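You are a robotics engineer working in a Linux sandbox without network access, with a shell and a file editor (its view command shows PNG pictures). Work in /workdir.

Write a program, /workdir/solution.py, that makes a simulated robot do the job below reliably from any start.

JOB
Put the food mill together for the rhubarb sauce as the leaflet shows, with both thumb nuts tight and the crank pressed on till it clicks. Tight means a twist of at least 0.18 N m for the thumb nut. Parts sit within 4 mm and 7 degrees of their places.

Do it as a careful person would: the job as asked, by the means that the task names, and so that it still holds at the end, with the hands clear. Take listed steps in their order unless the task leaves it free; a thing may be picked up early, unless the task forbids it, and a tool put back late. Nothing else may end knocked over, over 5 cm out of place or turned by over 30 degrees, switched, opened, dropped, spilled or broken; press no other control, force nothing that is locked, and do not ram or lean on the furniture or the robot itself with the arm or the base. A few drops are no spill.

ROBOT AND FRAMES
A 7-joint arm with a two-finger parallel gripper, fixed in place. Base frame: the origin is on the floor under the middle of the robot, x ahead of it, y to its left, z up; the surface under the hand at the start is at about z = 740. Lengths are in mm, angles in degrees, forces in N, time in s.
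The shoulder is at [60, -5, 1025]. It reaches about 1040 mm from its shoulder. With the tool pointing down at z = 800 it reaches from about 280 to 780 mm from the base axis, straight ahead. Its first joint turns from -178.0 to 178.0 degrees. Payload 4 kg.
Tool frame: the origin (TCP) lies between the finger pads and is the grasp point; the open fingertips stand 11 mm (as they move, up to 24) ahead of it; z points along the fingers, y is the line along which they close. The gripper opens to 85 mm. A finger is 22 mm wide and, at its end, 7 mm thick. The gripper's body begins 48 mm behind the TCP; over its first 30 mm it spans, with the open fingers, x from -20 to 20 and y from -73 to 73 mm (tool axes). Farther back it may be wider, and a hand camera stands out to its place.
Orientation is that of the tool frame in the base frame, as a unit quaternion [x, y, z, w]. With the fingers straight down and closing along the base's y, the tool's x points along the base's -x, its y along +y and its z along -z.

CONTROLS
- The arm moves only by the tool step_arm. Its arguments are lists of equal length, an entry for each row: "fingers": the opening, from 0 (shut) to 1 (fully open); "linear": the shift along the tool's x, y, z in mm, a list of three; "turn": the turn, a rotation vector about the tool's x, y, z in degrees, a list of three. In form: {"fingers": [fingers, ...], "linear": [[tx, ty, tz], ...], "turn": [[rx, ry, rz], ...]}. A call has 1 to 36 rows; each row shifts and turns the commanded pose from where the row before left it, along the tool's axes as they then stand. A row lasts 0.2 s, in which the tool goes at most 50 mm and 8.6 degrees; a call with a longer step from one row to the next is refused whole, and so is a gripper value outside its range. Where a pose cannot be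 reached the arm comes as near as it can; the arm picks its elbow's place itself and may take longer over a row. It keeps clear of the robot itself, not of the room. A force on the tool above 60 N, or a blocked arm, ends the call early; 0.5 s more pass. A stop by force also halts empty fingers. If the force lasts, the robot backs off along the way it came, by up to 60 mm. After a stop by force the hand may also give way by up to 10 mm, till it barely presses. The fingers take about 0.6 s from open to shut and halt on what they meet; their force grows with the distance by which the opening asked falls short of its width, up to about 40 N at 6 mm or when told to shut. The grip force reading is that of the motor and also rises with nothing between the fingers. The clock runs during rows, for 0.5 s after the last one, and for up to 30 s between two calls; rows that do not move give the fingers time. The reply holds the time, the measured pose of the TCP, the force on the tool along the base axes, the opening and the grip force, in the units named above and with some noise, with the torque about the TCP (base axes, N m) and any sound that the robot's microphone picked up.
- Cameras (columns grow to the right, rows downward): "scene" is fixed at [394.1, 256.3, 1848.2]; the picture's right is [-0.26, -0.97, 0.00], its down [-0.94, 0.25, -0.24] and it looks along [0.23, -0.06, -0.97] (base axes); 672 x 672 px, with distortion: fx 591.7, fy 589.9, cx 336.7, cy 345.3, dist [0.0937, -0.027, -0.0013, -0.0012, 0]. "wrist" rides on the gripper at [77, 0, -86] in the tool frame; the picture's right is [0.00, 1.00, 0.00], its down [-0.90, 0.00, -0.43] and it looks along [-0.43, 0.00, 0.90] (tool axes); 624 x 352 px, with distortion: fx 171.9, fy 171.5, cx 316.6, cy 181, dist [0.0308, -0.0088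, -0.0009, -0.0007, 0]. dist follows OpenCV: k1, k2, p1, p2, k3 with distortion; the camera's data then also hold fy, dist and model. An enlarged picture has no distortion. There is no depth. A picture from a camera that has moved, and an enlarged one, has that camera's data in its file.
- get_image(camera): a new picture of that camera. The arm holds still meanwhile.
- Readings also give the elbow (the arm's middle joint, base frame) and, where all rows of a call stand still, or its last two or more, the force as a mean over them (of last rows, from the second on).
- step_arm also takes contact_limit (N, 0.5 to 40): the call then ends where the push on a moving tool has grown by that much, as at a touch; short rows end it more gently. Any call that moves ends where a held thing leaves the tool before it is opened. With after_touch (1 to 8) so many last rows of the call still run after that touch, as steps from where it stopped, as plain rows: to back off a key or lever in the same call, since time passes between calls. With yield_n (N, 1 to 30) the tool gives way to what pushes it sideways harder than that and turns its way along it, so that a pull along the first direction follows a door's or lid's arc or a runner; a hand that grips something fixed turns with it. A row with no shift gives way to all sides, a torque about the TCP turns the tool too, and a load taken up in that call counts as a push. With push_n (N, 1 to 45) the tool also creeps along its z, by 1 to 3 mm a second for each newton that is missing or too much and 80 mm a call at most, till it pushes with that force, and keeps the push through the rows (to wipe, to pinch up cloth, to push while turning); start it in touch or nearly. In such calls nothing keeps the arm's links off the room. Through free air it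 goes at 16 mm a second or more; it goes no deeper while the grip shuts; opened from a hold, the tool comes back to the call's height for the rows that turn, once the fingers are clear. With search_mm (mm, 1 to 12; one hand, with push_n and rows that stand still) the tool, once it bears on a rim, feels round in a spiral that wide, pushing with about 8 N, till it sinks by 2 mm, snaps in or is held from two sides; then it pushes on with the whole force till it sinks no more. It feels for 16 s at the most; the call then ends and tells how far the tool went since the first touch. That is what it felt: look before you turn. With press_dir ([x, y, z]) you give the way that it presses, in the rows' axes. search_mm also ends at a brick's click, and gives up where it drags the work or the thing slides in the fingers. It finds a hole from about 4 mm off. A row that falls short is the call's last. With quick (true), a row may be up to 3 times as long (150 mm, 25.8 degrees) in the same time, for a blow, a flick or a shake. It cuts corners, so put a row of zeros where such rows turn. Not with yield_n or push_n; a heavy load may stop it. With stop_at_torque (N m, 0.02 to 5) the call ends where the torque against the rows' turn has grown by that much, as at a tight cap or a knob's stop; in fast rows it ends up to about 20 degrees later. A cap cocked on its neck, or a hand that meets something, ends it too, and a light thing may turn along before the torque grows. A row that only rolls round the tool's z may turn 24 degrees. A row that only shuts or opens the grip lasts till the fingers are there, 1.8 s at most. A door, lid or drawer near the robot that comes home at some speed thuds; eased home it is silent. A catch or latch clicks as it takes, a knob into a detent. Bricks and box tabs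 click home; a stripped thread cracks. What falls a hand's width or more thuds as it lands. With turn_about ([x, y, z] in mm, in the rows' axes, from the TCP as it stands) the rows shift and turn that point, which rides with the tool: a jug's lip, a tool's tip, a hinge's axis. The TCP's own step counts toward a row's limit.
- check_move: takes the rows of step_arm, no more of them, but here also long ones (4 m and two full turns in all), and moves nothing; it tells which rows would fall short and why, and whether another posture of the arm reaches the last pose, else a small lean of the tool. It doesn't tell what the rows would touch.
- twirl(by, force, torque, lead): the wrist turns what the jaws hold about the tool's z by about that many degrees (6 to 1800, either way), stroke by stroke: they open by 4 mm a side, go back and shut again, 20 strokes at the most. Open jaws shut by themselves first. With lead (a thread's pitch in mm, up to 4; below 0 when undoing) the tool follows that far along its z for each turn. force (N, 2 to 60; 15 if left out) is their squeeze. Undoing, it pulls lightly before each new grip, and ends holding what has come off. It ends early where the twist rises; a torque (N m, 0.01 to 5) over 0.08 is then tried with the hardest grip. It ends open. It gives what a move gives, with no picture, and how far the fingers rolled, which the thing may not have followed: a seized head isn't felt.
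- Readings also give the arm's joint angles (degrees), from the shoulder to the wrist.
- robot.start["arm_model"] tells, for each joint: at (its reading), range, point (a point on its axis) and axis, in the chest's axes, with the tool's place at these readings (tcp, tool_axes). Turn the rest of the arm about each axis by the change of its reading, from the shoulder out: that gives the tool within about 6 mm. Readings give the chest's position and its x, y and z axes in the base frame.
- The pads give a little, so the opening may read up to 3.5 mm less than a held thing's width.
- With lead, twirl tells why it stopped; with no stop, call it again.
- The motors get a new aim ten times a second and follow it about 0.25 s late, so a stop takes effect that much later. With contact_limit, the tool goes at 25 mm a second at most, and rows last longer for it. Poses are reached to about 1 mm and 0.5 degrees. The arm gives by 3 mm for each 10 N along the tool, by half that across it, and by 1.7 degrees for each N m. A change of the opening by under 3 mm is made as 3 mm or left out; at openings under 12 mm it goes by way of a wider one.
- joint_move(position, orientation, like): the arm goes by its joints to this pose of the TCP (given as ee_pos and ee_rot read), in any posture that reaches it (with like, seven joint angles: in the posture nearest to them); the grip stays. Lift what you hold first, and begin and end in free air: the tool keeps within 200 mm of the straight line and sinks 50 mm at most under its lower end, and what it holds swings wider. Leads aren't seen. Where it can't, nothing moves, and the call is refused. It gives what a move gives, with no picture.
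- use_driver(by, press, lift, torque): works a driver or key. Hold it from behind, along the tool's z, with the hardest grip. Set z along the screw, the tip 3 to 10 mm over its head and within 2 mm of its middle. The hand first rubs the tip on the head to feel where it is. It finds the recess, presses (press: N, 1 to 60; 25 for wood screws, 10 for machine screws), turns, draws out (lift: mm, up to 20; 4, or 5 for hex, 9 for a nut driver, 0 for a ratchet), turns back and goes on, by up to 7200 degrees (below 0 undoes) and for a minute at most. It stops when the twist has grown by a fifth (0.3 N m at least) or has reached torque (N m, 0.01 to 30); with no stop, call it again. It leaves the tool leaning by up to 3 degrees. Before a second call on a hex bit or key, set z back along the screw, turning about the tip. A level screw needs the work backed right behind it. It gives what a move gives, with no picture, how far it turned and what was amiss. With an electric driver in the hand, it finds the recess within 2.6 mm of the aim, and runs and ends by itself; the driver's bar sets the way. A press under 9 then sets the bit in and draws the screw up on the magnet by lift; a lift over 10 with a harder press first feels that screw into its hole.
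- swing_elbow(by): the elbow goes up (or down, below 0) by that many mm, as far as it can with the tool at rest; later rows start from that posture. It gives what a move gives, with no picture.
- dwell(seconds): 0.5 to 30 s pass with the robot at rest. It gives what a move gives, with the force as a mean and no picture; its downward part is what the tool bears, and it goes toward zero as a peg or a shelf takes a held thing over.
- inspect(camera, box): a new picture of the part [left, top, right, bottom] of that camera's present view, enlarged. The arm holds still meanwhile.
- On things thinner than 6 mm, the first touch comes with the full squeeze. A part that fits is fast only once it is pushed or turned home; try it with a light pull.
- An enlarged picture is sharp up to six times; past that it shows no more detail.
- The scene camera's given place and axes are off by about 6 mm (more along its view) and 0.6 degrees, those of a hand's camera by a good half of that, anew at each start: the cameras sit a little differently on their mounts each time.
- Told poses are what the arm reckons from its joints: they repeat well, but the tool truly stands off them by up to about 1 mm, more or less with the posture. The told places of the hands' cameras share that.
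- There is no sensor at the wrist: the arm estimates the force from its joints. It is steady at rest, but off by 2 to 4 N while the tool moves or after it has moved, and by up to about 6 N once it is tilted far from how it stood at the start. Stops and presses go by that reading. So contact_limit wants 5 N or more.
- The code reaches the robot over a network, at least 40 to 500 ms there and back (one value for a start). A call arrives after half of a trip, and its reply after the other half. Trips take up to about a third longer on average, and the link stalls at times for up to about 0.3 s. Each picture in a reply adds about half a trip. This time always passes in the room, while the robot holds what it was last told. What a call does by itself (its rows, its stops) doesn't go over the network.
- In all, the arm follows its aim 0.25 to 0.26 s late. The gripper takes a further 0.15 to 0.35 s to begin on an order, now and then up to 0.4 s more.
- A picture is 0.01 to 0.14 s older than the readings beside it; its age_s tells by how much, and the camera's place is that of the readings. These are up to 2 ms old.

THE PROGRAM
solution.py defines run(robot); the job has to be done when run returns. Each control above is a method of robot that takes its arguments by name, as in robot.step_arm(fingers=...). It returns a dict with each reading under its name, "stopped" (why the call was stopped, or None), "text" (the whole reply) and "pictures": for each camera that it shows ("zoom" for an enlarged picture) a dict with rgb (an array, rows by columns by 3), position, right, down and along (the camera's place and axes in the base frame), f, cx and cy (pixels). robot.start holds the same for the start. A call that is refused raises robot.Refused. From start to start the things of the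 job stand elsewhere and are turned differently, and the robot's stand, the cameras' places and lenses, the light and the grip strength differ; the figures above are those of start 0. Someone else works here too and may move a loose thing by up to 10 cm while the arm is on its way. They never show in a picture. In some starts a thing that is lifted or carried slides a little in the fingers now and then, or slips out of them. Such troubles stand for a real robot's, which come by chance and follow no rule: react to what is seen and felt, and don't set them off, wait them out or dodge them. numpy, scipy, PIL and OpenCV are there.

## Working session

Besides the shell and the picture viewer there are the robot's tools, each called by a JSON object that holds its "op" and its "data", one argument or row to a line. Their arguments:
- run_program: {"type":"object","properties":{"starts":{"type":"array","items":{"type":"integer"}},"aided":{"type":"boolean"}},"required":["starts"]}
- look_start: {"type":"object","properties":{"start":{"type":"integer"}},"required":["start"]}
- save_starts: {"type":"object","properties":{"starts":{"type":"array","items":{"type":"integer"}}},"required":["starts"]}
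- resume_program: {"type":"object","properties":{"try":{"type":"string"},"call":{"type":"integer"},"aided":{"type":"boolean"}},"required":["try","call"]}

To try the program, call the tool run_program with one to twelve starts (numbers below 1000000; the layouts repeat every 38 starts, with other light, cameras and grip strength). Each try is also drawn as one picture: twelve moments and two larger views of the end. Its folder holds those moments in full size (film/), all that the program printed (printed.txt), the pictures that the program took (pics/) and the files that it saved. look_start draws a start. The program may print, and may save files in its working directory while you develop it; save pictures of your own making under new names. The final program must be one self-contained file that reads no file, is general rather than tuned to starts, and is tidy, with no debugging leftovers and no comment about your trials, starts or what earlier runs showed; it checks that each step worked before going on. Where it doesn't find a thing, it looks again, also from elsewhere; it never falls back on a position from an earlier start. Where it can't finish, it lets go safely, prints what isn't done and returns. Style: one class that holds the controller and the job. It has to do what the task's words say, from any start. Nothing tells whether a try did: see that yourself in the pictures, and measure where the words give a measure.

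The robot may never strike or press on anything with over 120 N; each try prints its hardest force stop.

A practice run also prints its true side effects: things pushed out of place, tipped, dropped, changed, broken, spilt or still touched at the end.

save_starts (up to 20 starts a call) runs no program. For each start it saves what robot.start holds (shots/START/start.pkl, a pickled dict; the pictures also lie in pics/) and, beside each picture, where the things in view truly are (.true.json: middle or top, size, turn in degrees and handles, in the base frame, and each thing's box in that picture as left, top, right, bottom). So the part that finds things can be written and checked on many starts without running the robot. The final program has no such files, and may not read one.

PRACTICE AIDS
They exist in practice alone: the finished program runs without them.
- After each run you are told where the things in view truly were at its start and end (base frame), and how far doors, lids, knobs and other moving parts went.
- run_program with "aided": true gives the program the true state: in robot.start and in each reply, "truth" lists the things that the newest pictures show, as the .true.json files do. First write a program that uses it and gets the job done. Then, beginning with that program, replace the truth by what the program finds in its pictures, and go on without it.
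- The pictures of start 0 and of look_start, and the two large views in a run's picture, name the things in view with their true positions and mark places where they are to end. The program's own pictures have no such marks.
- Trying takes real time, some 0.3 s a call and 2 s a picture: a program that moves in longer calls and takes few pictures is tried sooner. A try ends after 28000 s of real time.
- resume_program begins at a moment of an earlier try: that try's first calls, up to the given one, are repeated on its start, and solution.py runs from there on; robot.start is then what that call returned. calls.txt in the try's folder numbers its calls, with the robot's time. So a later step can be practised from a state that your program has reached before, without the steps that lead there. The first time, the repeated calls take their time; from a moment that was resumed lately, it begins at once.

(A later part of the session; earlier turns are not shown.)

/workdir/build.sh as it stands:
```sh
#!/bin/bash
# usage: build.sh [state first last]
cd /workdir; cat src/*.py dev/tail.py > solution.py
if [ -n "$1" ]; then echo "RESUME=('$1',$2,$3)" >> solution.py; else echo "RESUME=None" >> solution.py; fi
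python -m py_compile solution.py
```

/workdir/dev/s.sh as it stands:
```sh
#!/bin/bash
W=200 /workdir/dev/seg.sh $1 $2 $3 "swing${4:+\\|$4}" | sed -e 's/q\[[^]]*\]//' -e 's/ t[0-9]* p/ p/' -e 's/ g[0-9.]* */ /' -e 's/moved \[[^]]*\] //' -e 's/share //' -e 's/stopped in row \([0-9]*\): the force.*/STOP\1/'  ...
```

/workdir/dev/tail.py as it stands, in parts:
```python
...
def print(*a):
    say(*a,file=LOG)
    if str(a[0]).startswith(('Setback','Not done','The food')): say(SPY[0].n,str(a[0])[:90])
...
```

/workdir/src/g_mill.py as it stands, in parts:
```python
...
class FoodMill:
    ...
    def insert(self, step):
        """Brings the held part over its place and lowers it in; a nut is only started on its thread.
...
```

{"op": "run_program", "data": {
  "starts": [163,164,165,166,167,168,169,170,171,172,173,174],
  "aided": true
}}

```text
start 163: the program ran to its end; ended at 1713 s after 898 calls; force stops 0; side effects: none; picture: runs/049_start163/film.png
truly, at the start (base frame, mm): mill stand middle [499.0, 194.0, 755.0], turned -89.0 degrees; mill leg middle [406.0, 407.0, 790.0], turned 96.0 degrees; mill leg middle [455.0, 412.0, 790.0], turned 96.0 degrees; mill leg middle [505.0, 417.0, 790.0], turned 96.0 degrees; sauce bowl middle [364.0, 571.0, 771.0], turned -169.0 degrees; mill pan middle [566.0, 545.0, 784.0], turned 4.0 degrees; sieve disc middle [537.0, -186.0, 759.0], turned 29.0 degrees; mill paddle middle [360.0, 0.0, 793.0], turned 18.0 degrees; mill spring middle [455.0, -201.0, 759.0], turned 127.0 degrees; mill bridge middle [620.0, -70.0, 759.0], turned -90.0 degrees; thumb nut middle [516.0, 75.0, 749.0], turned 169.0 degrees; thumb nut middle [481.0, 5.0, 756.0], turned -177.0 degrees; mill crank middle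 [346.0, -168.0, 755.0], turned -32.0 degrees; mill parts board middle [500.0, -70.0, 750.0], turned -90.0 degrees; mill pan board middle [506.0, 518.0, 751.0], turned -84.0 degrees; food mill leaflet middle [817.0, 228.0, 873.0], turned -83.0 degrees
truly, at the end (base frame, mm): mill stand middle [499.0, 194.0, 755.0], turned -89.0 degrees; mill leg middle [569.0, 196.0, 794.0], turned -154.0 degrees; mill leg middle [463.0, 254.0, 794.0], turned -137.0 degrees; mill leg middle [465.0, 133.0, 795.0], turned -157.0 degrees; sauce bowl middle [500.0, 194.0, 775.0], turned -15.0 degrees; mill pan middle [494.0, 202.0, 861.0], turned 31.0 degrees; sieve disc middle [498.0, 195.0, 840.0], turned 153.0 degrees; mill paddle middle [498.0, 196.0, 877.0], turned 44.0 degrees; mill spring middle [498.0, 196.0, 871.0], turned -101.0 degrees; mill bridge middle [498.0, 195.0, 886.0], turned -149.0 degrees; thumb nut middle [562.0, 232.0, 897.0], turned -159.0 degrees; thumb nut middle [435.0, 157.0, 897.0], turned -25.0 degrees; mill crank middle [479.0, 184.0, 928.0], turned -150.0 degrees; mill parts board middle [502.0, -69.0, 750.0], turned -90.0 degrees
480 Setback: the thumb nut did not go in
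894 The food mill is put together.

start 164: the program ran to its end; ended at 1667 s after 939 calls; force stops 0; side effects: none; picture: runs/049_start164/film.png
truly, at the start (base frame, mm): mill stand middle [585.0, 207.0, 755.0], turned 12.0 degrees; mill leg middle [457.0, 390.0, 790.0], turned 92.0 degrees; mill leg middle [507.0, 392.0, 790.0], turned 92.0 degrees; mill leg middle [556.0, 394.0, 790.0], turned 92.0 degrees; sauce bowl middle [424.0, 555.0, 771.0], turned -55.0 degrees; mill pan middle [618.0, 582.0, 784.0], turned 24.0 degrees; sieve disc middle [596.0, 9.0, 759.0], turned 86.0 degrees; mill paddle middle [420.0, 73.0, 793.0], turned 173.0 degrees; mill spring middle [442.0, -132.0, 759.0], turned -87.0 degrees; mill bridge middle [680.0, -67.0, 759.0], turned -94.0 degrees; thumb nut middle [530.0, -71.0, 756.0], turned -149.0 degrees; thumb nut middle [381.0, -151.0, 748.0], turned 22.0 degrees; mill crank middle [592.0, -76.0, 760.0], turned 176.0 degrees; mill parts board middle [560.0, -58.0, 750.0], turned -94.0 degrees
truly, at the end (base frame, mm): mill stand middle [585.0, 207.0, 755.0], turned 12.0 degrees; mill leg middle [571.0, 275.0, 794.0], turned -152.0 degrees; mill leg middle [534.0, 160.0, 795.0], turned -147.0 degrees; sauce bowl middle [585.0, 206.0, 775.0], turned 164.0 degrees; mill pan middle [594.0, 205.0, 861.0], turned -108.0 degrees; sieve disc middle [585.0, 207.0, 840.0], turned 66.0 degrees; mill paddle middle [585.0, 207.0, 878.0], turned -102.0 degrees; mill spring middle [585.0, 206.0, 871.0], turned 5.0 degrees; mill bridge middle [586.0, 208.0, 886.0], turned -108.0 degrees; thumb nut middle [564.0, 137.0, 897.0], turned 162.0 degrees; thumb nut middle [608.0, 278.0, 897.0], turned 171.0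 degrees; mill crank middle [592.0, 228.0, 928.0], turned 72.0 degrees
219 Setback: stopped in row 8: the held thing left the tool; the commanded pose is now the mea
512 Setback: the thumb nut is no longer where it was
939 The food mill is put together.

start 165: the program ran to its end; ended at 1615 s after 956 calls; force stops 0; side effects: none; picture: runs/049_start165/film.png
truly, at the start (base frame, mm): mill stand middle [519.0, 140.0, 755.0], turned 10.0 degrees; mill leg middle [477.0, 317.0, 790.0], turned 87.0 degrees; mill leg middle [527.0, 315.0, 790.0], turned 87.0 degrees; mill leg middle [577.0, 313.0, 790.0], turned 87.0 degrees; sauce bowl middle [484.0, 431.0, 771.0], turned 4.0 degrees; mill pan middle [713.0, 495.0, 784.0], turned -39.0 degrees; sieve disc middle [620.0, -89.0, 759.0], turned 176.0 degrees; mill paddle middle [456.0, -29.0, 793.0], turned 155.0 degrees; mill spring middle [540.0, -154.0, 759.0], turned -29.0 degrees; mill bridge middle [722.0, -124.0, 759.0], turned -90.0 degrees; thumb nut middle [430.0, -119.0, 748.0], turned 90.0 degrees; thumb nut middle [497.0, -197.0, 755.0], turned 121.0 degrees; mill crank middle [578.0, -244.0, 759.0], turned -41.0 degrees; mill parts board middle [602.0, -123.0, 750.0], turned -90.0 degrees
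truly, at the end (base frame, mm): mill stand middle [519.0, 140.0, 755.0], turned 10.0 degrees; mill leg middle [506.0, 208.0, 794.0], turned -170.0 degrees; mill leg middle [465.0, 94.0, 794.0], turned -169.0 degrees; sauce bowl middle [518.0, 140.0, 775.0], turned 40.0 degrees; mill pan middle [512.0, 134.0, 861.0], turned 130.0 degrees; sieve disc middle [519.0, 139.0, 840.0], turned 79.0 degrees; mill paddle middle [519.0, 139.0, 877.0], turned -49.0 degrees; mill spring middle [519.0, 138.0, 871.0], turned -119.0 degrees; mill bridge middle [519.0, 139.0, 886.0], turned -50.0 degrees; thumb nut middle [566.0, 83.0, 897.0], turned -55.0 degrees; thumb nut middle [471.0, 196.0, 897.0], turned 92.0 degrees; mill crank middle [504.0, 156.0, 928.0], turned 130.0 degrees
859 Setback: the crank slid in the fingers as it was lifted
886 Setback: the crank is no longer where it was
956 The food mill is put together.

start 166: the program ran to its end; ended at 1726 s after 916 calls; force stops 0; side effects: none; picture: runs/049_start166/film.png
truly, at the start (base frame, mm): mill stand middle [582.0, 256.0, 755.0], turned 175.0 degrees; mill leg middle [422.0, 412.0, 790.0], turned 93.0 degrees; mill leg middle [472.0, 415.0, 790.0], turned 93.0 degrees; mill leg middle [522.0, 418.0, 790.0], turned 93.0 degrees; sauce bowl middle [395.0, 534.0, 771.0], turned -150.0 degrees; mill pan middle [592.0, 562.0, 784.0], turned -87.0 degrees; sieve disc middle [564.0, 100.0, 759.0], turned 175.0 degrees; mill paddle middle [365.0, 4.0, 787.0], turned -41.0 degrees; mill spring middle [531.0, 26.0, 759.0], turned 47.0 degrees; mill bridge middle [670.0, -20.0, 759.0], turned -90.0 degrees; thumb nut middle [553.0, -151.0, 756.0], turned -148.0 degrees; thumb nut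 middle [459.0, -170.0, 748.0], turned 22.0 degrees; mill crank middle [621.0, -126.0, 760.0], turned 55.0 degrees; mill parts board middle [550.0, -20.0, 750.0], turned -90.0 degrees
truly, at the end (base frame, mm): mill stand middle [582.0, 256.0, 755.0], turned 175.0 degrees; mill leg middle [525.0, 296.0, 794.0], turned -129.0 degrees; mill leg middle [576.0, 186.0, 794.0], turned 12.0 degrees; mill leg middle [645.0, 285.0, 794.0], turned 9.0 degrees; sauce bowl middle [582.0, 256.0, 775.0], turned 21.0 degrees; mill pan middle [590.0, 259.0, 861.0], turned -65.0 degrees; sieve disc middle [582.0, 255.0, 840.0], turned -158.0 degrees; mill paddle middle [583.0, 254.0, 877.0], turned 113.0 degrees; mill spring middle [582.0, 255.0, 871.0], turned 67.0 degrees; mill bridge middle [583.0, 255.0, 886.0], turned 115.0 degrees; thumb nut middle [613.0, 188.0, 897.0], turned -114.0 degrees; thumb nut middle [551.0, 323.0, 897.0], turned -168.0 degrees; mill crank middle [592.0, 234.0, 928.0], turned -65.0 degrees
639 Setback: the thumb nut slid in the fingers on its way
823 Setback: stopped in row 5: the held thing left the tool; the commanded pose is now the mea
916 The food mill is put together.

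start 167: the program ran to its end; ended at 1619 s after 951 calls; force stops 0; side effects: none; picture: runs/049_start167/film.png
truly, at the start (base frame, mm): mill stand middle [572.0, 134.0, 755.0], turned 3.0 degrees; mill leg middle [452.0, 327.0, 790.0], turned 92.0 degrees; mill leg middle [502.0, 329.0, 790.0], turned 92.0 degrees; mill leg middle [552.0, 330.0, 790.0], turned 92.0 degrees; sauce bowl middle [428.0, 455.0, 771.0], turned 171.0 degrees; mill pan middle [639.0, 507.0, 784.0], turned -48.0 degrees; sieve disc middle [584.0, -139.0, 759.0], turned 93.0 degrees; mill paddle middle [403.0, 4.0, 793.0], turned 52.0 degrees; mill spring middle [384.0, -227.0, 751.0], turned -52.0 degrees; mill bridge middle [670.0, -120.0, 759.0], turned -90.0 degrees; thumb nut middle [581.0, -263.0, 751.0], turned -8.0 degrees; thumb nut middle [468.0, -262.0, 752.0], turned -70.0 degrees; mill crank middle [648.0, -247.0, 760.0], turned -164.0 degrees; mill parts board middle [550.0, -120.0, 750.0], turned -90.0 degrees
truly, at the end (base frame, mm): mill stand middle [572.0, 134.0, 755.0], turned 3.0 degrees; mill leg middle [514.0, 96.0, 795.0], turned -179.0 degrees; mill leg middle [568.0, 204.0, 794.0], turned 176.0 degrees; sauce bowl middle [572.0, 134.0, 775.0], turned 77.0 degrees; mill pan middle [580.0, 131.0, 861.0], turned -117.0 degrees; sieve disc middle [574.0, 134.0, 840.0], turned 68.0 degrees; mill paddle middle [574.0, 134.0, 878.0], turned 64.0 degrees; mill spring middle [573.0, 134.0, 871.0], turned -79.0 degrees; mill bridge middle [573.0, 135.0, 886.0], turned -116.0 degrees; thumb nut middle [540.0, 69.0, 897.0], turned -28.0 degrees; thumb nut middle [606.0, 201.0, 897.0], turned 165.0 degrees; mill crank middle [583.0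, 154.0, 928.0], turned 64.0 degrees
835 Setback: stopped in row 4: the held thing left the tool; the commanded pose is now the mea
951 The food mill is put together.

start 168: the program ran to its end; ended at 1707 s after 1017 calls; force stops 0; side effects: none; picture: runs/049_start168/film.png
truly, at the start (base frame, mm): mill stand middle [667.0, 144.0, 755.0], turned 98.0 degrees; mill leg middle [505.0, 316.0, 790.0], turned 93.0 degrees; mill leg middle [555.0, 319.0, 790.0], turned 93.0 degrees; mill leg middle [605.0, 322.0, 790.0], turned 93.0 degrees; sauce bowl middle [456.0, 449.0, 771.0], turned 10.0 degrees; mill pan middle [638.0, 544.0, 784.0], turned 77.0 degrees; sieve disc middle [630.0, -50.0, 759.0], turned 90.0 degrees; mill paddle middle [515.0, -50.0, 793.0], turned -90.0 degrees; mill spring middle [427.0, -69.0, 749.0], turned -90.0 degrees; mill bridge middle [720.0, -120.0, 759.0], turned -90.0 degrees; thumb nut middle [534.0, -266.0, 749.0], turned -27.0 degrees; thumb nut middle [450.0, -123.0, 756.0], turned -138.0 degrees; mill crank middle [649.0, -172.0, 760.0], turned -2.0 degrees; mill parts board middle [600.0, -120.0, 750.0], turned -90.0 degrees; mill pan board middle [609.0, 422.0, 751.0], turned -87.0 degrees
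truly, at the end (base frame, mm): mill stand middle [667.0, 144.0, 755.0], turned 98.0 degrees; mill leg middle [598.0, 134.0, 794.0], turned 11.0 degrees; mill leg middle [692.0, 209.0, 794.0], turned 0.0 degrees; sauce bowl middle [667.0, 144.0, 775.0], turned -47.0 degrees; mill pan middle [658.0, 143.0, 861.0], turned 98.0 degrees; sieve disc middle [667.0, 144.0, 840.0], turned -3.0 degrees; mill paddle middle [667.0, 144.0, 877.0], turned -82.0 degrees; mill spring middle [667.0, 144.0, 871.0], turned -78.0 degrees; mill bridge middle [667.0, 145.0, 886.0], turned -81.0 degrees; thumb nut middle [678.0, 71.0, 897.0], turned 9.0 degrees; thumb nut middle [656.0, 217.0, 897.0], turned -146.0 degrees; mill crank middle [664.0, 166.0, 928.0], turned 99.0 degrees
286 Setback: the sieve disc is no longer where it was
424 Setback: the hand met something on its way to the spring
922 Setback: stopped in row 7: the held thing left the tool; the commanded pose is now the mea
1017 The food mill is put together.

start 169: the program ran to its end; ended at 1878 s after 864 calls; force stops 0; side effects: none; picture: runs/049_start169/film.png
truly, at the start (base frame, mm): mill stand middle [538.0, 208.0, 755.0], turned -83.0 degrees; mill leg middle [440.0, 382.0, 790.0], turned 93.0 degrees; mill leg middle [490.0, 385.0, 790.0], turned 93.0 degrees; mill leg middle [540.0, 387.0, 790.0], turned 93.0 degrees; sauce bowl middle [435.0, 555.0, 771.0], turned -63.0 degrees; mill pan middle [613.0, 611.0, 784.0], turned -13.0 degrees; sieve disc middle [605.0, -52.0, 759.0], turned -169.0 degrees; mill paddle middle [382.0, -19.0, 784.0], turned -100.0 degrees; mill spring middle [560.0, -216.0, 759.0], turned 89.0 degrees; mill bridge middle [688.0, -96.0, 759.0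], turned -90.0 degrees; thumb nut middle [487.0, 79.0, 748.0], turned 3.0 degrees; thumb nut middle [535.0, 77.0, 748.0], turned -52.0 degrees; mill crank middle [638.0, -216.0, 760.0], turned -161.0 degrees; mill parts board middle [568.0, -95.0, 750.0], turned -90.0 degrees
truly, at the end (base frame, mm): mill stand middle [538.0, 208.0, 755.0], turned -83.0 degrees; mill leg middle [511.0, 143.0, 794.0], turned -126.0 degrees; mill leg middle [495.0, 263.0, 794.0], turned -149.0 degrees; mill leg middle [607.0, 217.0, 794.0], turned -142.0 degrees; sauce bowl middle [538.0, 208.0, 775.0], turned 6.0 degrees; mill pan middle [533.0, 214.0, 861.0], turned 38.0 degrees; sieve disc middle [537.0, 208.0, 840.0], turned -41.0 degrees; mill paddle middle [538.0, 207.0, 877.0], turned 38.0 degrees; mill spring middle [538.0, 207.0, 871.0], turned -133.0 degrees; mill bridge middle [538.0, 207.0, 886.0], turned -143.0 degrees; thumb nut middle [479.0, 162.0, 897.0], turned -160.0 degrees; thumb nut middle [596.0, 252.0, 897.0], turned 122.0 degrees; mill crank middle [556.0, 221.0, 928.0], turned 38.0 degrees
860 The food mill is put together.

start 170: the program ran to its end; ended at 1426 s after 834 calls; force stops 0; side effects: none; picture: runs/049_start170/film.png
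truly, at the start (base frame, mm): mill stand middle [512.0, 110.0, 755.0], turned -88.0 degrees; mill leg middle [400.0, 259.0, 790.0], turned 90.0 degrees; mill leg middle [450.0, 259.0, 790.0], turned 90.0 degrees; mill leg middle [500.0, 259.0, 790.0], turned 90.0 degrees; sauce bowl middle [368.0, 380.0, 771.0], turned -107.0 degrees; mill pan middle [578.0, 431.0, 784.0], turned -176.0 degrees; sieve disc middle [538.0, -58.0, 759.0], turned 5.0 degrees; mill paddle middle [370.0, -42.0, 793.0], turned -100.0 degrees; mill spring middle [428.0, -196.0, 759.0], turned -80.0 degrees; mill bridge middle [620.0, -170.0, 759.0], turned -90.0 degrees; thumb nut middle [359.0, -188.0, 756.0], turned -49.0 degrees; thumb nut middle [475.0, -320.0, 748.0], turned 76.0 degrees; mill crank middle [488.0, -262.0, 760.0], turned -137.0 degrees; mill parts board middle [500.0, -170.0, 750.0], turned -90.0 degrees
truly, at the end (base frame, mm): mill stand middle [512.0, 110.0, 755.0], turned -88.0 degrees; mill leg middle [480.0, 48.0, 795.0], turned -3.0 degrees; mill leg middle [474.0, 169.0, 794.0], turned -151.0 degrees; sauce bowl middle [512.0, 109.0, 775.0], turned -40.0 degrees; mill pan middle [507.0, 116.0, 861.0], turned 33.0 degrees; sieve disc middle [511.0, 111.0, 840.0], turned 128.0 degrees; mill paddle middle [512.0, 110.0, 878.0], turned -147.0 degrees; mill spring middle [512.0, 110.0, 871.0], turned 51.0 degrees; mill bridge middle [512.0, 109.0, 886.0], turned -147.0 degrees; thumb nut middle [450.0, 70.0, 897.0], turned -112.0 degrees; thumb nut middle [574.0, 149.0, 897.0], turned -116.0 degrees; mill crank middle [530.0, 123.0, 928.0], turned 33.0 degrees
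834 The food mill is put together.

start 171: the program ran to its end; ended at 1847 s after 1013 calls; force stops 0; side effects: none; picture: runs/049_start171/film.png
truly, at the start (base frame, mm): mill stand middle [575.0, 189.0, 755.0], turned 72.0 degrees; mill leg middle [490.0, 360.0, 790.0], turned 90.0 degrees; mill leg middle [540.0, 360.0, 790.0], turned 90.0 degrees; mill leg middle [590.0, 360.0, 790.0], turned 90.0 degrees; sauce bowl middle [508.0, 509.0, 771.0], turned -109.0 degrees; mill pan middle [730.0, 534.0, 784.0], turned -125.0 degrees; sieve disc middle [630.0, 0.0, 759.0], turned 90.0 degrees; mill paddle middle [515.0, 0.0, 793.0], turned -90.0 degrees; mill spring middle [596.0, -84.0, 759.0], turned -65.0 degrees; mill bridge middle [720.0, -70.0, 759.0], turned -90.0 degrees; thumb nut middle [437.0, 43.0, 751.0], turned 150.0 degrees; thumb nut middle [432.0, -113.0, 748.0], turned -172.0 degrees; mill crank middle [680.0, -211.0, 756.0], turned 155.0 degrees; mill parts board middle [600.0, -70.0, 750.0], turned -90.0 degrees
truly, at the end (base frame, mm): mill stand middle [575.0, 189.0, 755.0], turned 72.0 degrees; mill leg middle [509.0, 211.0, 794.0], turned 8.0 degrees; mill leg middle [590.0, 120.0, 794.0], turned 1.0 degrees; mill leg middle [627.0, 236.0, 794.0], turned 24.0 degrees; sauce bowl middle [574.0, 189.0, 775.0], turned 38.0 degrees; mill pan middle [577.0, 181.0, 861.0], turned -168.0 degrees; sieve disc middle [576.0, 189.0, 840.0], turned 12.0 degrees; mill paddle middle [576.0, 189.0, 878.0], turned -168.0 degrees; mill spring middle [576.0, 189.0, 871.0], turned -144.0 degrees; mill bridge middle [576.0, 189.0, 886.0], turned -168.0 degrees; thumb nut middle [503.0, 174.0, 897.0], turned -151.0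 degrees; thumb nut middle [648.0, 204.0, 897.0], turned -105.0 degrees; mill crank middle [598.0, 193.0, 928.0], turned 12.0 degrees
95 Setback: the bowl is no longer where it was
898 Setback: stopped in row 4: the held thing left the tool; the commanded pose is now the mea
1013 The food mill is put together.

start 172: the program ran to its end; ended at 2093 s after 1075 calls; force stops 0; side effects: none; picture: runs/049_start172/film.png
truly, at the start (base frame, mm): mill stand middle [720.0, 87.0, 755.0], turned -82.0 degrees; mill leg middle [529.0, 247.0, 790.0], turned 91.0 degrees; mill leg middle [579.0, 248.0, 790.0], turned 91.0 degrees; mill leg middle [629.0, 250.0, 790.0], turned 91.0 degrees; sauce bowl middle [522.0, 403.0, 771.0], turned -102.0 degrees; mill pan middle [766.0, 444.0, 784.0], turned -54.0 degrees; sieve disc middle [692.0, -122.0, 759.0], turned -29.0 degrees; mill paddle middle [583.0, -106.0, 793.0], turned -90.0 degrees; mill spring middle [693.0, -230.0, 759.0], turned 160.0 degrees; mill bridge middle [788.0, -176.0, 759.0], turned -90.0 degrees; thumb nut middle [556.0, -32.0, 749.0], turned -157.0 degrees; thumb nut middle [620.0, -225.0, 756.0], turned -149.0 degrees; mill crank middle [679.0, -312.0, 755.0], turned -115.0 degrees
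truly, at the end (base frame, mm): mill stand middle [720.0, 87.0, 755.0], turned -82.0 degrees; mill leg middle [676.0, 142.0, 794.0], turned -4.0 degrees; mill leg middle [694.0, 22.0, 794.0], turned -23.0 degrees; sauce bowl middle [720.0, 87.0, 775.0], turned 157.0 degrees; mill pan middle [715.0, 94.0, 861.0], turned 38.0 degrees; sieve disc middle [719.0, 88.0, 840.0], turned -123.0 degrees; mill paddle middle [719.0, 88.0, 877.0], turned 37.0 degrees; mill spring middle [718.0, 88.0, 871.0], turned 23.0 degrees; mill bridge middle [718.0, 88.0, 886.0], turned 38.0 degrees; thumb nut middle [778.0, 133.0, 897.0], turned 82.0 degrees; thumb nut middle [662.0, 42.0, 897.0], turned -119.0 degrees; mill crank middle [736.0, 102.0, 928.0], turned 39.0 degrees
224 Setback: stopped in row 6: the held thing left the tool; the commanded pose is now the mea
607 Setback: the thumb nut slid in the fingers on its way
812 Setback: the thumb nut did not go in
1075 The food mill is put together.

start 173: the program ran to its end; ended at 1450 s after 859 calls; force stops 0; side effects: none; picture: runs/049_start173/film.png
truly, at the start (base frame, mm): mill stand middle [622.0, 286.0, 755.0], turned 175.0 degrees; mill leg middle [447.0, 476.0, 790.0], turned 94.0 degrees; mill leg middle [497.0, 479.0, 790.0], turned 94.0 degrees; mill leg middle [547.0, 482.0, 790.0], turned 94.0 degrees; sauce bowl middle [442.0, 627.0, 771.0], turned -164.0 degrees; mill pan middle [604.0, 669.0, 784.0], turned -180.0 degrees; sieve disc middle [604.0, 109.0, 759.0], turned 153.0 degrees; mill paddle middle [478.0, 89.0, 793.0], turned -91.0 degrees; mill spring middle [596.0, -106.0, 759.0], turned -70.0 degrees; mill bridge middle [681.0, 14.0, 759.0], turned -91.0 degrees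; thumb nut middle [494.0, -28.0, 756.0], turned -89.0 degrees; thumb nut middle [445.0, 20.0, 756.0], turned 34.0 degrees; mill crank middle [612.0, -37.0, 760.0], turned 119.0 degrees; mill parts board middle [561.0, 17.0, 750.0], turned -91.0 degrees
truly, at the end (base frame, mm): mill stand middle [622.0, 286.0, 755.0], turned 175.0 degrees; mill leg middle [564.0, 325.0, 794.0], turned -122.0 degrees; mill leg middle [617.0, 216.0, 794.0], turned 12.0 degrees; mill leg middle [685.0, 316.0, 794.0], turned -34.0 degrees; sauce bowl middle [622.0, 286.0, 775.0], turned 45.0 degrees; mill pan middle [615.0, 291.0, 861.0], turned 56.0 degrees; sieve disc middle [621.0, 286.0, 840.0], turned 73.0 degrees; mill paddle middle [622.0, 286.0, 878.0], turned -124.0 degrees; mill spring middle [623.0, 286.0, 871.0], turned -152.0 degrees; mill bridge middle [622.0, 286.0, 886.0], turned -124.0 degrees; thumb nut middle [664.0, 347.0, 897.0], turned 5.0 degrees; thumb nut middle [580.0, 225.0, 897.0], turned 81.0 degrees; mill crank middle [635.0, 303.0, 928.0], turned 54.0 degrees
853 The food mill is put together.

start 174: the program ran to its end; ended at 1408 s after 834 calls; force stops 0; side effects: none; picture: runs/049_start174/film.png
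truly, at the start (base frame, mm): mill stand middle [613.0, 250.0, 755.0], turned -165.0 degrees; mill leg middle [490.0, 410.0, 790.0], turned 90.0 degrees; mill leg middle [540.0, 410.0, 790.0], turned 90.0 degrees; mill leg middle [590.0, 410.0, 790.0], turned 90.0 degrees; sauce bowl middle [485.0, 616.0, 771.0], turned -36.0 degrees; mill pan middle [688.0, 632.0, 784.0], turned -41.0 degrees; sieve disc middle [583.0, 43.0, 759.0], turned 23.0 degrees; mill paddle middle [437.0, 49.0, 793.0], turned -9.0 degrees; mill spring middle [584.0, -65.0, 759.0], turned -152.0 degrees; mill bridge middle [710.0, -36.0, 759.0], turned -90.0 degrees; thumb nut middle [561.0, -136.0, 756.0], turned 118.0 degrees; thumb nut middle [501.0, -58.0, 755.0], turned -129.0 degrees; mill crank middle [628.0, -135.0, 760.0], turned 156.0 degrees; mill parts board middle [590.0, -36.0, 750.0], turned -90.0 degrees
truly, at the end (base frame, mm): mill stand middle [613.0, 250.0, 755.0], turned -165.0 degrees; mill leg middle [546.0, 268.0, 794.0], turned 18.0 degrees; mill leg middle [631.0, 182.0, 794.0], turned 3.0 degrees; mill leg middle [662.0, 300.0, 794.0], turned 13.0 degrees; sauce bowl middle [613.0, 251.0, 775.0], turned -139.0 degrees; mill pan middle [616.0, 241.0, 861.0], turned -165.0 degrees; sieve disc middle [613.0, 250.0, 840.0], turned -53.0 degrees; mill paddle middle [614.0, 250.0, 877.0], turned 16.0 degrees; mill spring middle [614.0, 250.0, 871.0], turned 131.0 degrees; mill bridge middle [613.0, 250.0, 886.0], turned -165.0 degrees; thumb nut middle [685.0, 269.0, 897.0], turned -89.0 degrees; thumb nut middle [542.0, 231.0, 897.0], turned -130.0 degrees; mill crank middle [635.0, 255.0, 928.0], turned 14.0 degrees
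834 The food mill is put together.
```

```bash
cd /workdir && cat src/*.py > bak/v049.py; cat > dev/slips2.py <<'E'
import re,glob,collections
C=collections.defaultdict(lambda:[0,0]); rows=[]
for f in sorted(glob.glob('runs/0*_start*/log.txt')):
    if int(f[5:8]) not in (26,27,28,29,33,39,47,49): continue
    L=open(f).read().split('\n')
    for i,l in enumerate(L):
        m=re.match(r'@(\d+) pre (.*) share',l)
        if not m: continue
        seg=[]
        for x in L[i+1:]:
            if 'set_fingers' in x or x.startswith('=='): break
            seg.append(x)
        ih=[x for x in seg if 'in hand' in x]
        if not ih: continue
        p,b=re.search(r'pitch (\S+) bite (\S+)',ih[0]).groups(); tt=int(re.search(r'ttilt (\d+)',l)[1]) if 'ttilt' in l else -1
        lost=any('left the tool' in x for x in seg)
        key=(m[2],'lying' if tt>30 else 'up')+((b,) if m[2]=='crank' else ())
        C[key][0]+=1; C[key][1]+=lost
        if m[2]=='crank' and tt>30:
            w=re.search(r' w(\S+)',L[i-1])[1]
            sw=[re.search(r' t(\d+) p\[(.*?)\]',x) for x in seg if x.startswith('  #')]
            rows.append((lost,f[5:8]+'/'+f[14:-8],p,b,w))
for k in sorted(C): print(k,C[k])
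print([r[1:] for r in rows if r[0]]); print(collections.Counter((r[4]) for r in rows if not r[0]))
E
python dev/slips2.py
```

```text
('bowl', 'up') [94, 0]
('bridge', 'up') [93, 1]
('crank', 'lying', '3') [10, 0]
('crank', 'lying', '5') [33, 9]
('crank', 'lying', '7') [56, 6]
('crank', 'lying', '9') [6, 1]
('crank', 'up', '4') [3, 0]
('crank', 'up', '7') [84, 4]
('crank', 'up', '9') [4, 0]
('leg', 'lying') [8, 1]
('leg', 'up') [290, 10]
('paddle', 'up') [93, 1]
('pan', 'up') [106, 4]
('sieve disc', 'up') [95, 3]
('spring', 'lying') [17, 1]
('spring', 'up') [91, 2]
('thumb nut', 'lying') [42, 4]
('thumb nut', 'up') [237, 9]
[('026/56', '45', '5', '21.6'), ('026/92', '60', '7', '21.7'), ('026/92', '35', '5', '21.7'), ('026/92', '40', '5', '21.7'), ('026/93', '-40', '7', '21.4'), ('027/81', '45', '7', '21.6'), ('027/92', '55', '5', '21.7'), ('039/121', '-40', '7', '21.6'), ('039/121', '35', '7', '21.6'), ('039/132', '40', '5', '21.6'), ('039/132', '-35', '5', '21.6'), ('047/141', '-30', '5', '21.5'), ('047/141', '-140', '5', '21.5'), ('047/154', '35', '9', '21.7'), ('047/155', '35', '5', '21.6'), ('049/166', '60', '7', '21.7')]
Counter({'21.6': 50, '21.7': 17, '21.5': 14, '21.4': 5, '21.8': 3})
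```

```bash
cd /workdir && for r in 047_start141 047_start154 047_start155 049_start166 049_start167 049_start168 049_start171; do echo $r; awk '/begin 11/{p=1} p' runs/$r/log.txt | grep -v "truth new" | grep -m1 -B5 "Setback.*left the tool" | head -5 | sed -e 's/F\[[^]]*\]//' -e 's/moved \[[^]]*\] //' -e 's/the commanded.*//' -e 's/the held thing.*//' -e 's/ g[0-9.]* / /' -e 's/  */ /g' | cut -c1-130; done
```

```text
047_start141
 #1021 swing t1790 p[662.3,-32.5,840.7] w21.5 q[19,54,2,80,54,62,-75]
 #1022 swing t1792 p[663.2,-36.3,841.5] w21.5 q[12,54,-8,76,54,66,-30]
 #1023 swing t1793 p[663.2,-35.0,841.4] w21.5 q[17,54,1,77,48,63,-26]
 #1024 swing t1796 p[665.4,-36.2,844.0] w21.5 q[9,53,-10,73,49,67,18]
 #1025 swing t1797 p[666.1,-36.4,844.0] w0.0 q[14,53,0,74,42,63,22] stopped: 
047_start154
@938 hold crank share 0.78 at [ 672.7 -230.2 791.5] tilt 77.5 yaw -107.9 err [-0.3 -0.2 0.5] ttilt 80 tyaw -108
 in hand vs plan [ 0.1 -0.03 -0.79 0.1 -0.38 0.06] pitch 35 bite 9 lean 42
 #939 swing t1641 p[653.2,-247.8,840.4] w21.7 q[-10,43,25,108,-118,27,-65]
 #940 swing t1642 p[652.9,-247.7,840.0] w21.7 q[-7,44,30,109,-117,30,-68]
 #941 swing t1643 p[676.1,-191.8,840.2] w0.0 q[-8,44,26,105,-105,32,-70] stopped in row 4: 
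047_start155
@834 hold crank share 0.72 at [ 502.1 -144.3 790.9] tilt 83.8 yaw -51.1 err [ 1.1 1.7 -1.1] ttilt 81 tyaw -51
 in hand vs plan [-0.28 -0.07 -1.24 0.28 4.52 0.3 ] pitch 35 bite 5 lean 46
 #835 swing t1416 p[499.5,-172.8,839.9] w21.6 q[-50,41,-1,117,-74,48,-24]
 #836 swing t1417 p[499.4,-172.8,839.7] w21.6 q[-50,41,-1,117,-74,48,-24]
 #837 swing t1420 p[456.7,-99.8,825.3] w0.0 q[-28,38,8,108,-39,53,-46] stopped in row 14: 
049_start166
@820 pre crank share 0.72 at [ 620.5 -126.6 759.5] tilt 79.4 yaw 54.9 err [-0.5 -0.6 -0.5] ttilt 81 tyaw 55
 #821 rise t1581 p[640.2,-115.1,808.0] w21.7 q[-16,66,1,43,-11,89,-14]
@822 hold crank share 0.78 at [ 620.1 -126.5 791.5] tilt 80.9 yaw 55.3 err [ 0.1 -0.5 -0.5] ttilt 81 tyaw 55
 in hand vs plan [-0.54 0.02 0.24 -0.04 -1.4 0.1 ] pitch 60 bite 7 lean 20
 #823 swing t1584 p[642.1,-115.0,862.5] w0.0 q[-16,63,1,39,-11,96,-15] stopped in row 5: 
049_start167
 #830 swing t1437 p[615.5,-215.7,811.9] w33.6 q[-6,47,0,93,54,40,-108]
 #833 reach_for t1441 p[621.8,-239.2,774.8] w33.6 q[-7,52,3,91,56,36,-110] cont=9
 #834 set_fingers t1442 p[621.8,-238.9,774.8] w21.5 q[-7,52,3,91,56,36,-110]
@834 pre crank share 0.81 at [ 646.9 -246.4 759.8] tilt 74.0 yaw -164.4 err [-1.1 0.6 -0.2] ttilt 73 tyaw -164
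 #835 rise t1444 p[622.5,-239.4,807.6] w0.0 q[-8,49,1,91,53,39,-105] stopped in row 4: 
049_start168
@919 hold crank share 0.78 at [ 551.1 -200.2 796.8] tilt 0.7 yaw -38.7 err [ 0.1 -0.2 -0.2] ttilt 0 tyaw -39
 in hand vs plan [ 0.19 0.01 -0.5 -0.05 -1.91 -0.78] pitch 0 bite 7 lean 3
 #920 swing t1579 p[532.9,-185.8,840.2] w22.1 q[-22,38,0,94,1,46,-19]
 #921 swing t1579 p[533.0,-185.8,839.9] w22.1 q[-22,38,0,94,1,46,-19]
 #922 swing t1581 p[586.5,-142.7,870.7] w0.0 q[-19,40,-7,83,6,55,-4] stopped in row 7: 
049_start171
@895 pre crank share 0.70 at [ 600.6 -151.7 764.9] tilt 0.0 yaw 0.1 err [-0.4 0.3 0.9] ttilt 0 tyaw 0
 #896 rise t1652 p[578.7,-151.7,807.4] w22.1 q[-16,46,0,85,0,50,17]
@897 hold crank share 0.72 at [ 600.6 -151.5 796.3] tilt 0.8 yaw 0.6 err [-0.4 0.5 -0.7] ttilt 0 tyaw 1
 in hand vs plan [-0.03 0.06 0.96 -0.23 0.78 -0.56] pitch 0 bite 7 lean 0
 #898 swing t1654 p[593.7,-113.4,827.9] w0.0 q[-12,44,0,82,0,53,14] stopped in row 4: 
```

```bash
cd /workdir && cat src/f_find.py; sed -n 272,298p src/g_mill.py; cat src/*.py > /tmp/plain.py; python -m pyflakes /tmp/plain.py 2>&1 | head; python - <<'E'
import re,ast
s=open('/tmp/plain.py').read()
t=ast.parse(s)
names=[n.name for n in ast.walk(t) if isinstance(n,ast.FunctionDef)]+[x.id for n in t.body if isinstance(n,ast.Assign) for tg in n.targets for x in ast.walk(tg) if isinstance(x,ast.Name)]
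print([n for n in names if len(re.findall(r'\b'+n+r'\b',s))<2])
print(re.findall(r'.*(?:print|open\(|truth|pickle).*',s))
E
```

```text
# ---------------------------------------------------------------- finding things on the table

WORK_AREA = np.array([[240, -480, BOARD], [1080, 750, BOARD]])
TABLE_MIDDLE, TABLE_REACH = np.array([190, 250, 0]), np.array([405, 600, 50])  # from the parts board


def reproject(tiles, T, points, grain):
    """The tiles of one camera, joined as a camera in the same place with the pose T would see the points,
    at grain mm a pixel."""
    view = Record(**vars(tiles[0]) | dict(T=T, f=apply(inv(T), points)[:, 2].mean() / grain, centre=0, fields={}))
    pixels = project(view, points)
    view.centre, size = -pixels.min(0), np.ptp(pixels, axis=0).astype(int)
    view.rgb = np.zeros((size[1], size[0], 3), np.uint8)
    for tile in tiles:
        A, B = (np.array([[v.f, 0, v.centre[0]], [0, v.f, v.centre[1]], Z]) @ v.T[:3, :3].T for v in (view, tile))
        cv2.warpPerspective(tile.rgb, A @ np.linalg.inv(B), size, view.rgb, borderMode=cv2.BORDER_TRANSPARENT)
    return view


def plan_view(tiles):
    """The work area as from straight above, at 1.2 mm a pixel; open marks what is not yet accounted for."""
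    view = reproject(tiles, frame(tiles[0].T[:3, 3], -X, -Z), WORK_AREA, 0.6)
    plan = shrunk(view, view.rgb, 0.5)
    unseen = cv2.erode(np.uint8(plan.rgb.max(2) == 0), dot(5))
    plan.open = 1 - cv2.dilate(unseen, dot(17))
    return plan


def close_view(tiles, point, radius):
    eye = tiles[0].T
    T = frame(eye[:3, 3], eye[:3, 1], point - eye[:3, 3])
    diagonal = radius * (T[:3, 0] + T[:3, 1])
    return reproject(tiles, T, [point - diagonal, point + diagonal], 0.3 + radius / 800)


def sweep(kind, plan, turns, level, size):
    """Tries the thing in these turns all over the plan; gives the best (pose, score) in each square of that size."""
    steps, limit = np.arange(-size / 2, size / 2, 2.0), np.array(plan.rgb.shape[1::-1])[:, None] - 1
    maps = np.int16((plan.maps - 0.6 * plan.maps.mean(0, dtype=np.float32)) * plan.open)
    low, high = np.sort(on_level(plan, [[0, 0], limit[:, 0]], level), axis=0)[:, :2]
    trials = []
    for x, y in itertools.product(*[np.arange(a + size / 2, b + size / 2, size) for a, b in zip(low, high)]):
        for turn in turns:
            T = shifted(turn, [x, y, level])
            points, pixels, bins = stencil(plan, kind, T, 90)
            moves = (plan.f / (plan.T[2, 3] - points[:, 2]))[:, None, None] * steps
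            index = np.clip(np.round(pixels[..., None] - moves), 0, limit).astype(int)
            score = sum(maps[k, v, u[-1]:u[0] + 1][:, u - u[-1]] for k, (u, v) in zip(bins, index))
            row, column = np.unravel_index(score.argmax(), score.shape)
            trials.append((shifted(T, [steps[row], steps[column], 0]), score.max() / (len(bins) + 8)))
    return trials


def greenness(plan, points):
    """The share of the points at which the plan is greener than it mostly is."""
    r, g, _ = log_colours(plan.rgb[::4, ::4])
    green = g - r > np.median((g - r)[plan.open[::4, ::4] > 0]) + 0.15
    return sample(np.float32(green), project(plan, points)[None] / 4).mean()


def greyness(plan):
    """Small patches that are darker than the ground or bluer than any mixture of the table's and the boards' hues."""
    r, g, b = colours = log_colours(plan.rgb)
    hues = np.dstack([r - g, g - b])
    ranked = hues[plan.open > 0][np.argsort((r - g)[plan.open > 0])]
    green, brown = (np.median(share, axis=0) for share in (ranked[:len(ranked) // 8], ranked[len(ranked) // 2:]))
    bluer = np.clip(((hues - green) @ unit((brown - green)[::-1] * [1, -1]) - 0.06) / 0.12, 0, 1)
    darker = np.clip((log_colours(cv2.medianBlur(plan.rgb, 61)) - colours).mean(0), 0, 0.7)
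    grey = cv2.morphologyEx(np.maximum(bluer * (darker + 0.4), darker - 0.45) / 2, cv2.MORPH_CLOSE, dot(5))
    return cv2.morphologyEx(cv2.morphologyEx(grey * plan.open, cv2.MORPH_OPEN, dot(7)), cv2.MORPH_TOPHAT, dot(35))


def blobs(kind, plan, count):
    """Where the plan has patches that look most like this small part, and how much so, up to 1."""
    if kind is SPRING:
        likeness = goldness(plan.rgb, 7)
    elif kind is NUT:
        likeness = greyness(plan)
    else:
        r, g, b = log_colours(plan.rgb)
        likeness = np.clip(np.minimum(r - g, r - 2 * g + b) - 0.35, 0, 0.3) / 0.3
    likeness, found = cv2.GaussianBlur(likeness * plan.open, (0, 0), 20 if kind is PADDLE else 5), []
    while len(found) < count and likeness.max() > 0.03:
        _, value, _, pixel = cv2.minMaxLoc(likeness)
        found.append((on_level(plan, pixel, BOARD + 9), value))
        cv2.circle(likeness, pixel, int(kind.radius * 0.7) + 10, 0, -1)
    return found


def leads(kind, plan, count, boards):
    """Where to look closer for things of this kind: (middle, turns to try, leeway, merit) each."""
    if kind.name in ("paddle", "crank", "spring", "thumb nut"):
        for point, likeness in blobs(kind, plan, 2 * count + 1):
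            yield point + (kind is PADDLE) * 33 * Z, rest_turns(kind), 6 + kind.radius / 2, min(likeness, 0.4)
        return
    for pan_board in boards if kind is LEG else ():
        for holder in HOLDERS:
            yield apply(pan_board.T, holder + LEG.middle), [pose()], 10, 0.1
    yaws = {"leaflet": range(-30, 31, 2), "parts board": range(-14, 15, 2), "bridge": range(0, 180, 4)}.get(kind.name)
    level = TABLE if kind.radius > 150 or kind is STAND else BOARD + 7 * (kind is BRIDGE)
    size = {"leg": 50, "parts board": 156}.get(kind.name, 310)
    searches = [sweep(kind, plan, [spin(yaw) for yaw in yaws or [0]], level, size)]
    if kind is PARTS_BOARD:
        searches = [[(T, score) for T, score in searches[0] if greenness(plan, apply(T, kind.shape.cloud)) > 0.5]]
    if kind is LEG:
        searches.append(sweep(kind, plan, [spin(yaw) @ spin(90, Y) for yaw in range(0, 180, 6)], BOARD + 3, 310))
    for trials in searches:
        for T, _ in distinct(kind, trials, count + 2, (25, 360)):
            turns = [spin(a) @ pose(turn=rotvec(T)) for a in range(-3, 4)]
            yield apply(T, kind.middle), turns if kind.radius > 150 or kind is LEG else rest_turns(kind), 10, 0


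def candidates(kind, tiles, plan, count, boards):
    """Things in the pictures that may be of this kind."""
    found = []
    for point, turns, window, merit in leads(kind, plan, count, boards):
        view = close_view(tiles, point, kind.radius + window + 8)
        T, share = recognise(kind, view, point, turns, window)[0]
        rivals = [mismatch(kind, T, other.T)[0] < 12 + kind.radius / 3 for other in found]
        if share > 0.4 and all(other.merit < share + merit for other in itertools.compress(found, rivals)):
            found = [other for other, rival in zip(found, rivals) if not rival]
            found.append(Record(kind=kind, T=T, merit=share + merit, sure=share > 0.68, views=[view], fitted=False))
        if sum(thing.sure for thing in found) >= count and kind is not NUT:
            break
    return found


def strike_out(plan, points, radius):
    for pixel in np.round(project(plan, points)).astype(int).tolist():
        cv2.circle(plan.open, pixel, radius, 0, -1)
        return sorted(found, key=lambda thing: -thing.merit)[:count]

    def find_setting(self, tiles, plan):
        """Finds the leaflet, the two boards, the wall beside them, and the stand."""
        for leaflet in self.find(LEAFLET, 1, tiles, plan):
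            self.forget(*self.loose(LEAFLET))
            self.things.append(leaflet)
            strike_out(plan, apply(leaflet.T, LEAFLET.shape.cloud), 14)
        pairs = [(a, b) for a, b in itertools.permutations(self.find(PARTS_BOARD, 3, tiles, plan), 2)
                 if (b.T - a.T)[1, 3] > 400]
        if pairs:
            boards = max(pairs, key=lambda pair: sum(t.merit for t in pair))
            self.forget(*self.loose(PARTS_BOARD), *self.loose(PAN_BOARD))
            for thing, kind in zip(boards, (PARTS_BOARD, PAN_BOARD)):
                thing.kind, thing.T = kind, fit(kind, levelled(thing.T, TABLE), thing.views,
                                                (20, 20, 0.01, 0.001, 0.001, 2), (25, 15, 10, 5, 3, 2, 1.2))[0]
            self.things += boards
            self.wall = boards[0].T[1, 3] - 300
        for seen in self.find(STAND, 1, tiles, plan):
            if not self.fitted(STAND):
                seen.fitted = True
                self.things.append(seen)
            old = self.fitted(STAND)[0].T
            new = pose([*seen.T[:2, 3], old[2, 3]], rotvec(old)) @ spin(wrap(rotvec(inv(old) @ seen.T)[2], 120))
            if seen.sure and max(mismatch(STAND, new, old)) > 4:
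                self.move_mill(new @ inv(old))

python3.13: No module named pyflakes
['__init__']
['                print(f"Setback: {trouble}")', '        print("Not done: " + ", ".join(s.kind.name for s in to_do) if to_do else "The food mill is put together.")']
```

```bash
cd /workdir && python - <<'E'
import sys,re
sys.path.insert(0,'/workdir/dev'); from ed import Ed
with Ed('src/g_mill.py') as e:
    e('except (RuntimeError, self.robot.Refused) as trouble:','except (RuntimeError, ValueError, IndexError, cv2.error, self.robot.Refused) as trouble:')
E
./build.sh && awk 'length>120{print FILENAME": "FNR}' src/*.py; grep -h " tug " runs/049_start*/log.txt | awk '{print $3}' | sort | tr '\n' ' '
```

```text
0.00 0.10 0.55 0.55 0.60 0.70 0.70 0.75 0.75 0.85 0.90 0.90 0.90 0.95 0.95 0.95 0.95 1.00 1.00 1.00 1.00 1.00 1.00 1.00 1.00 1.00 
```

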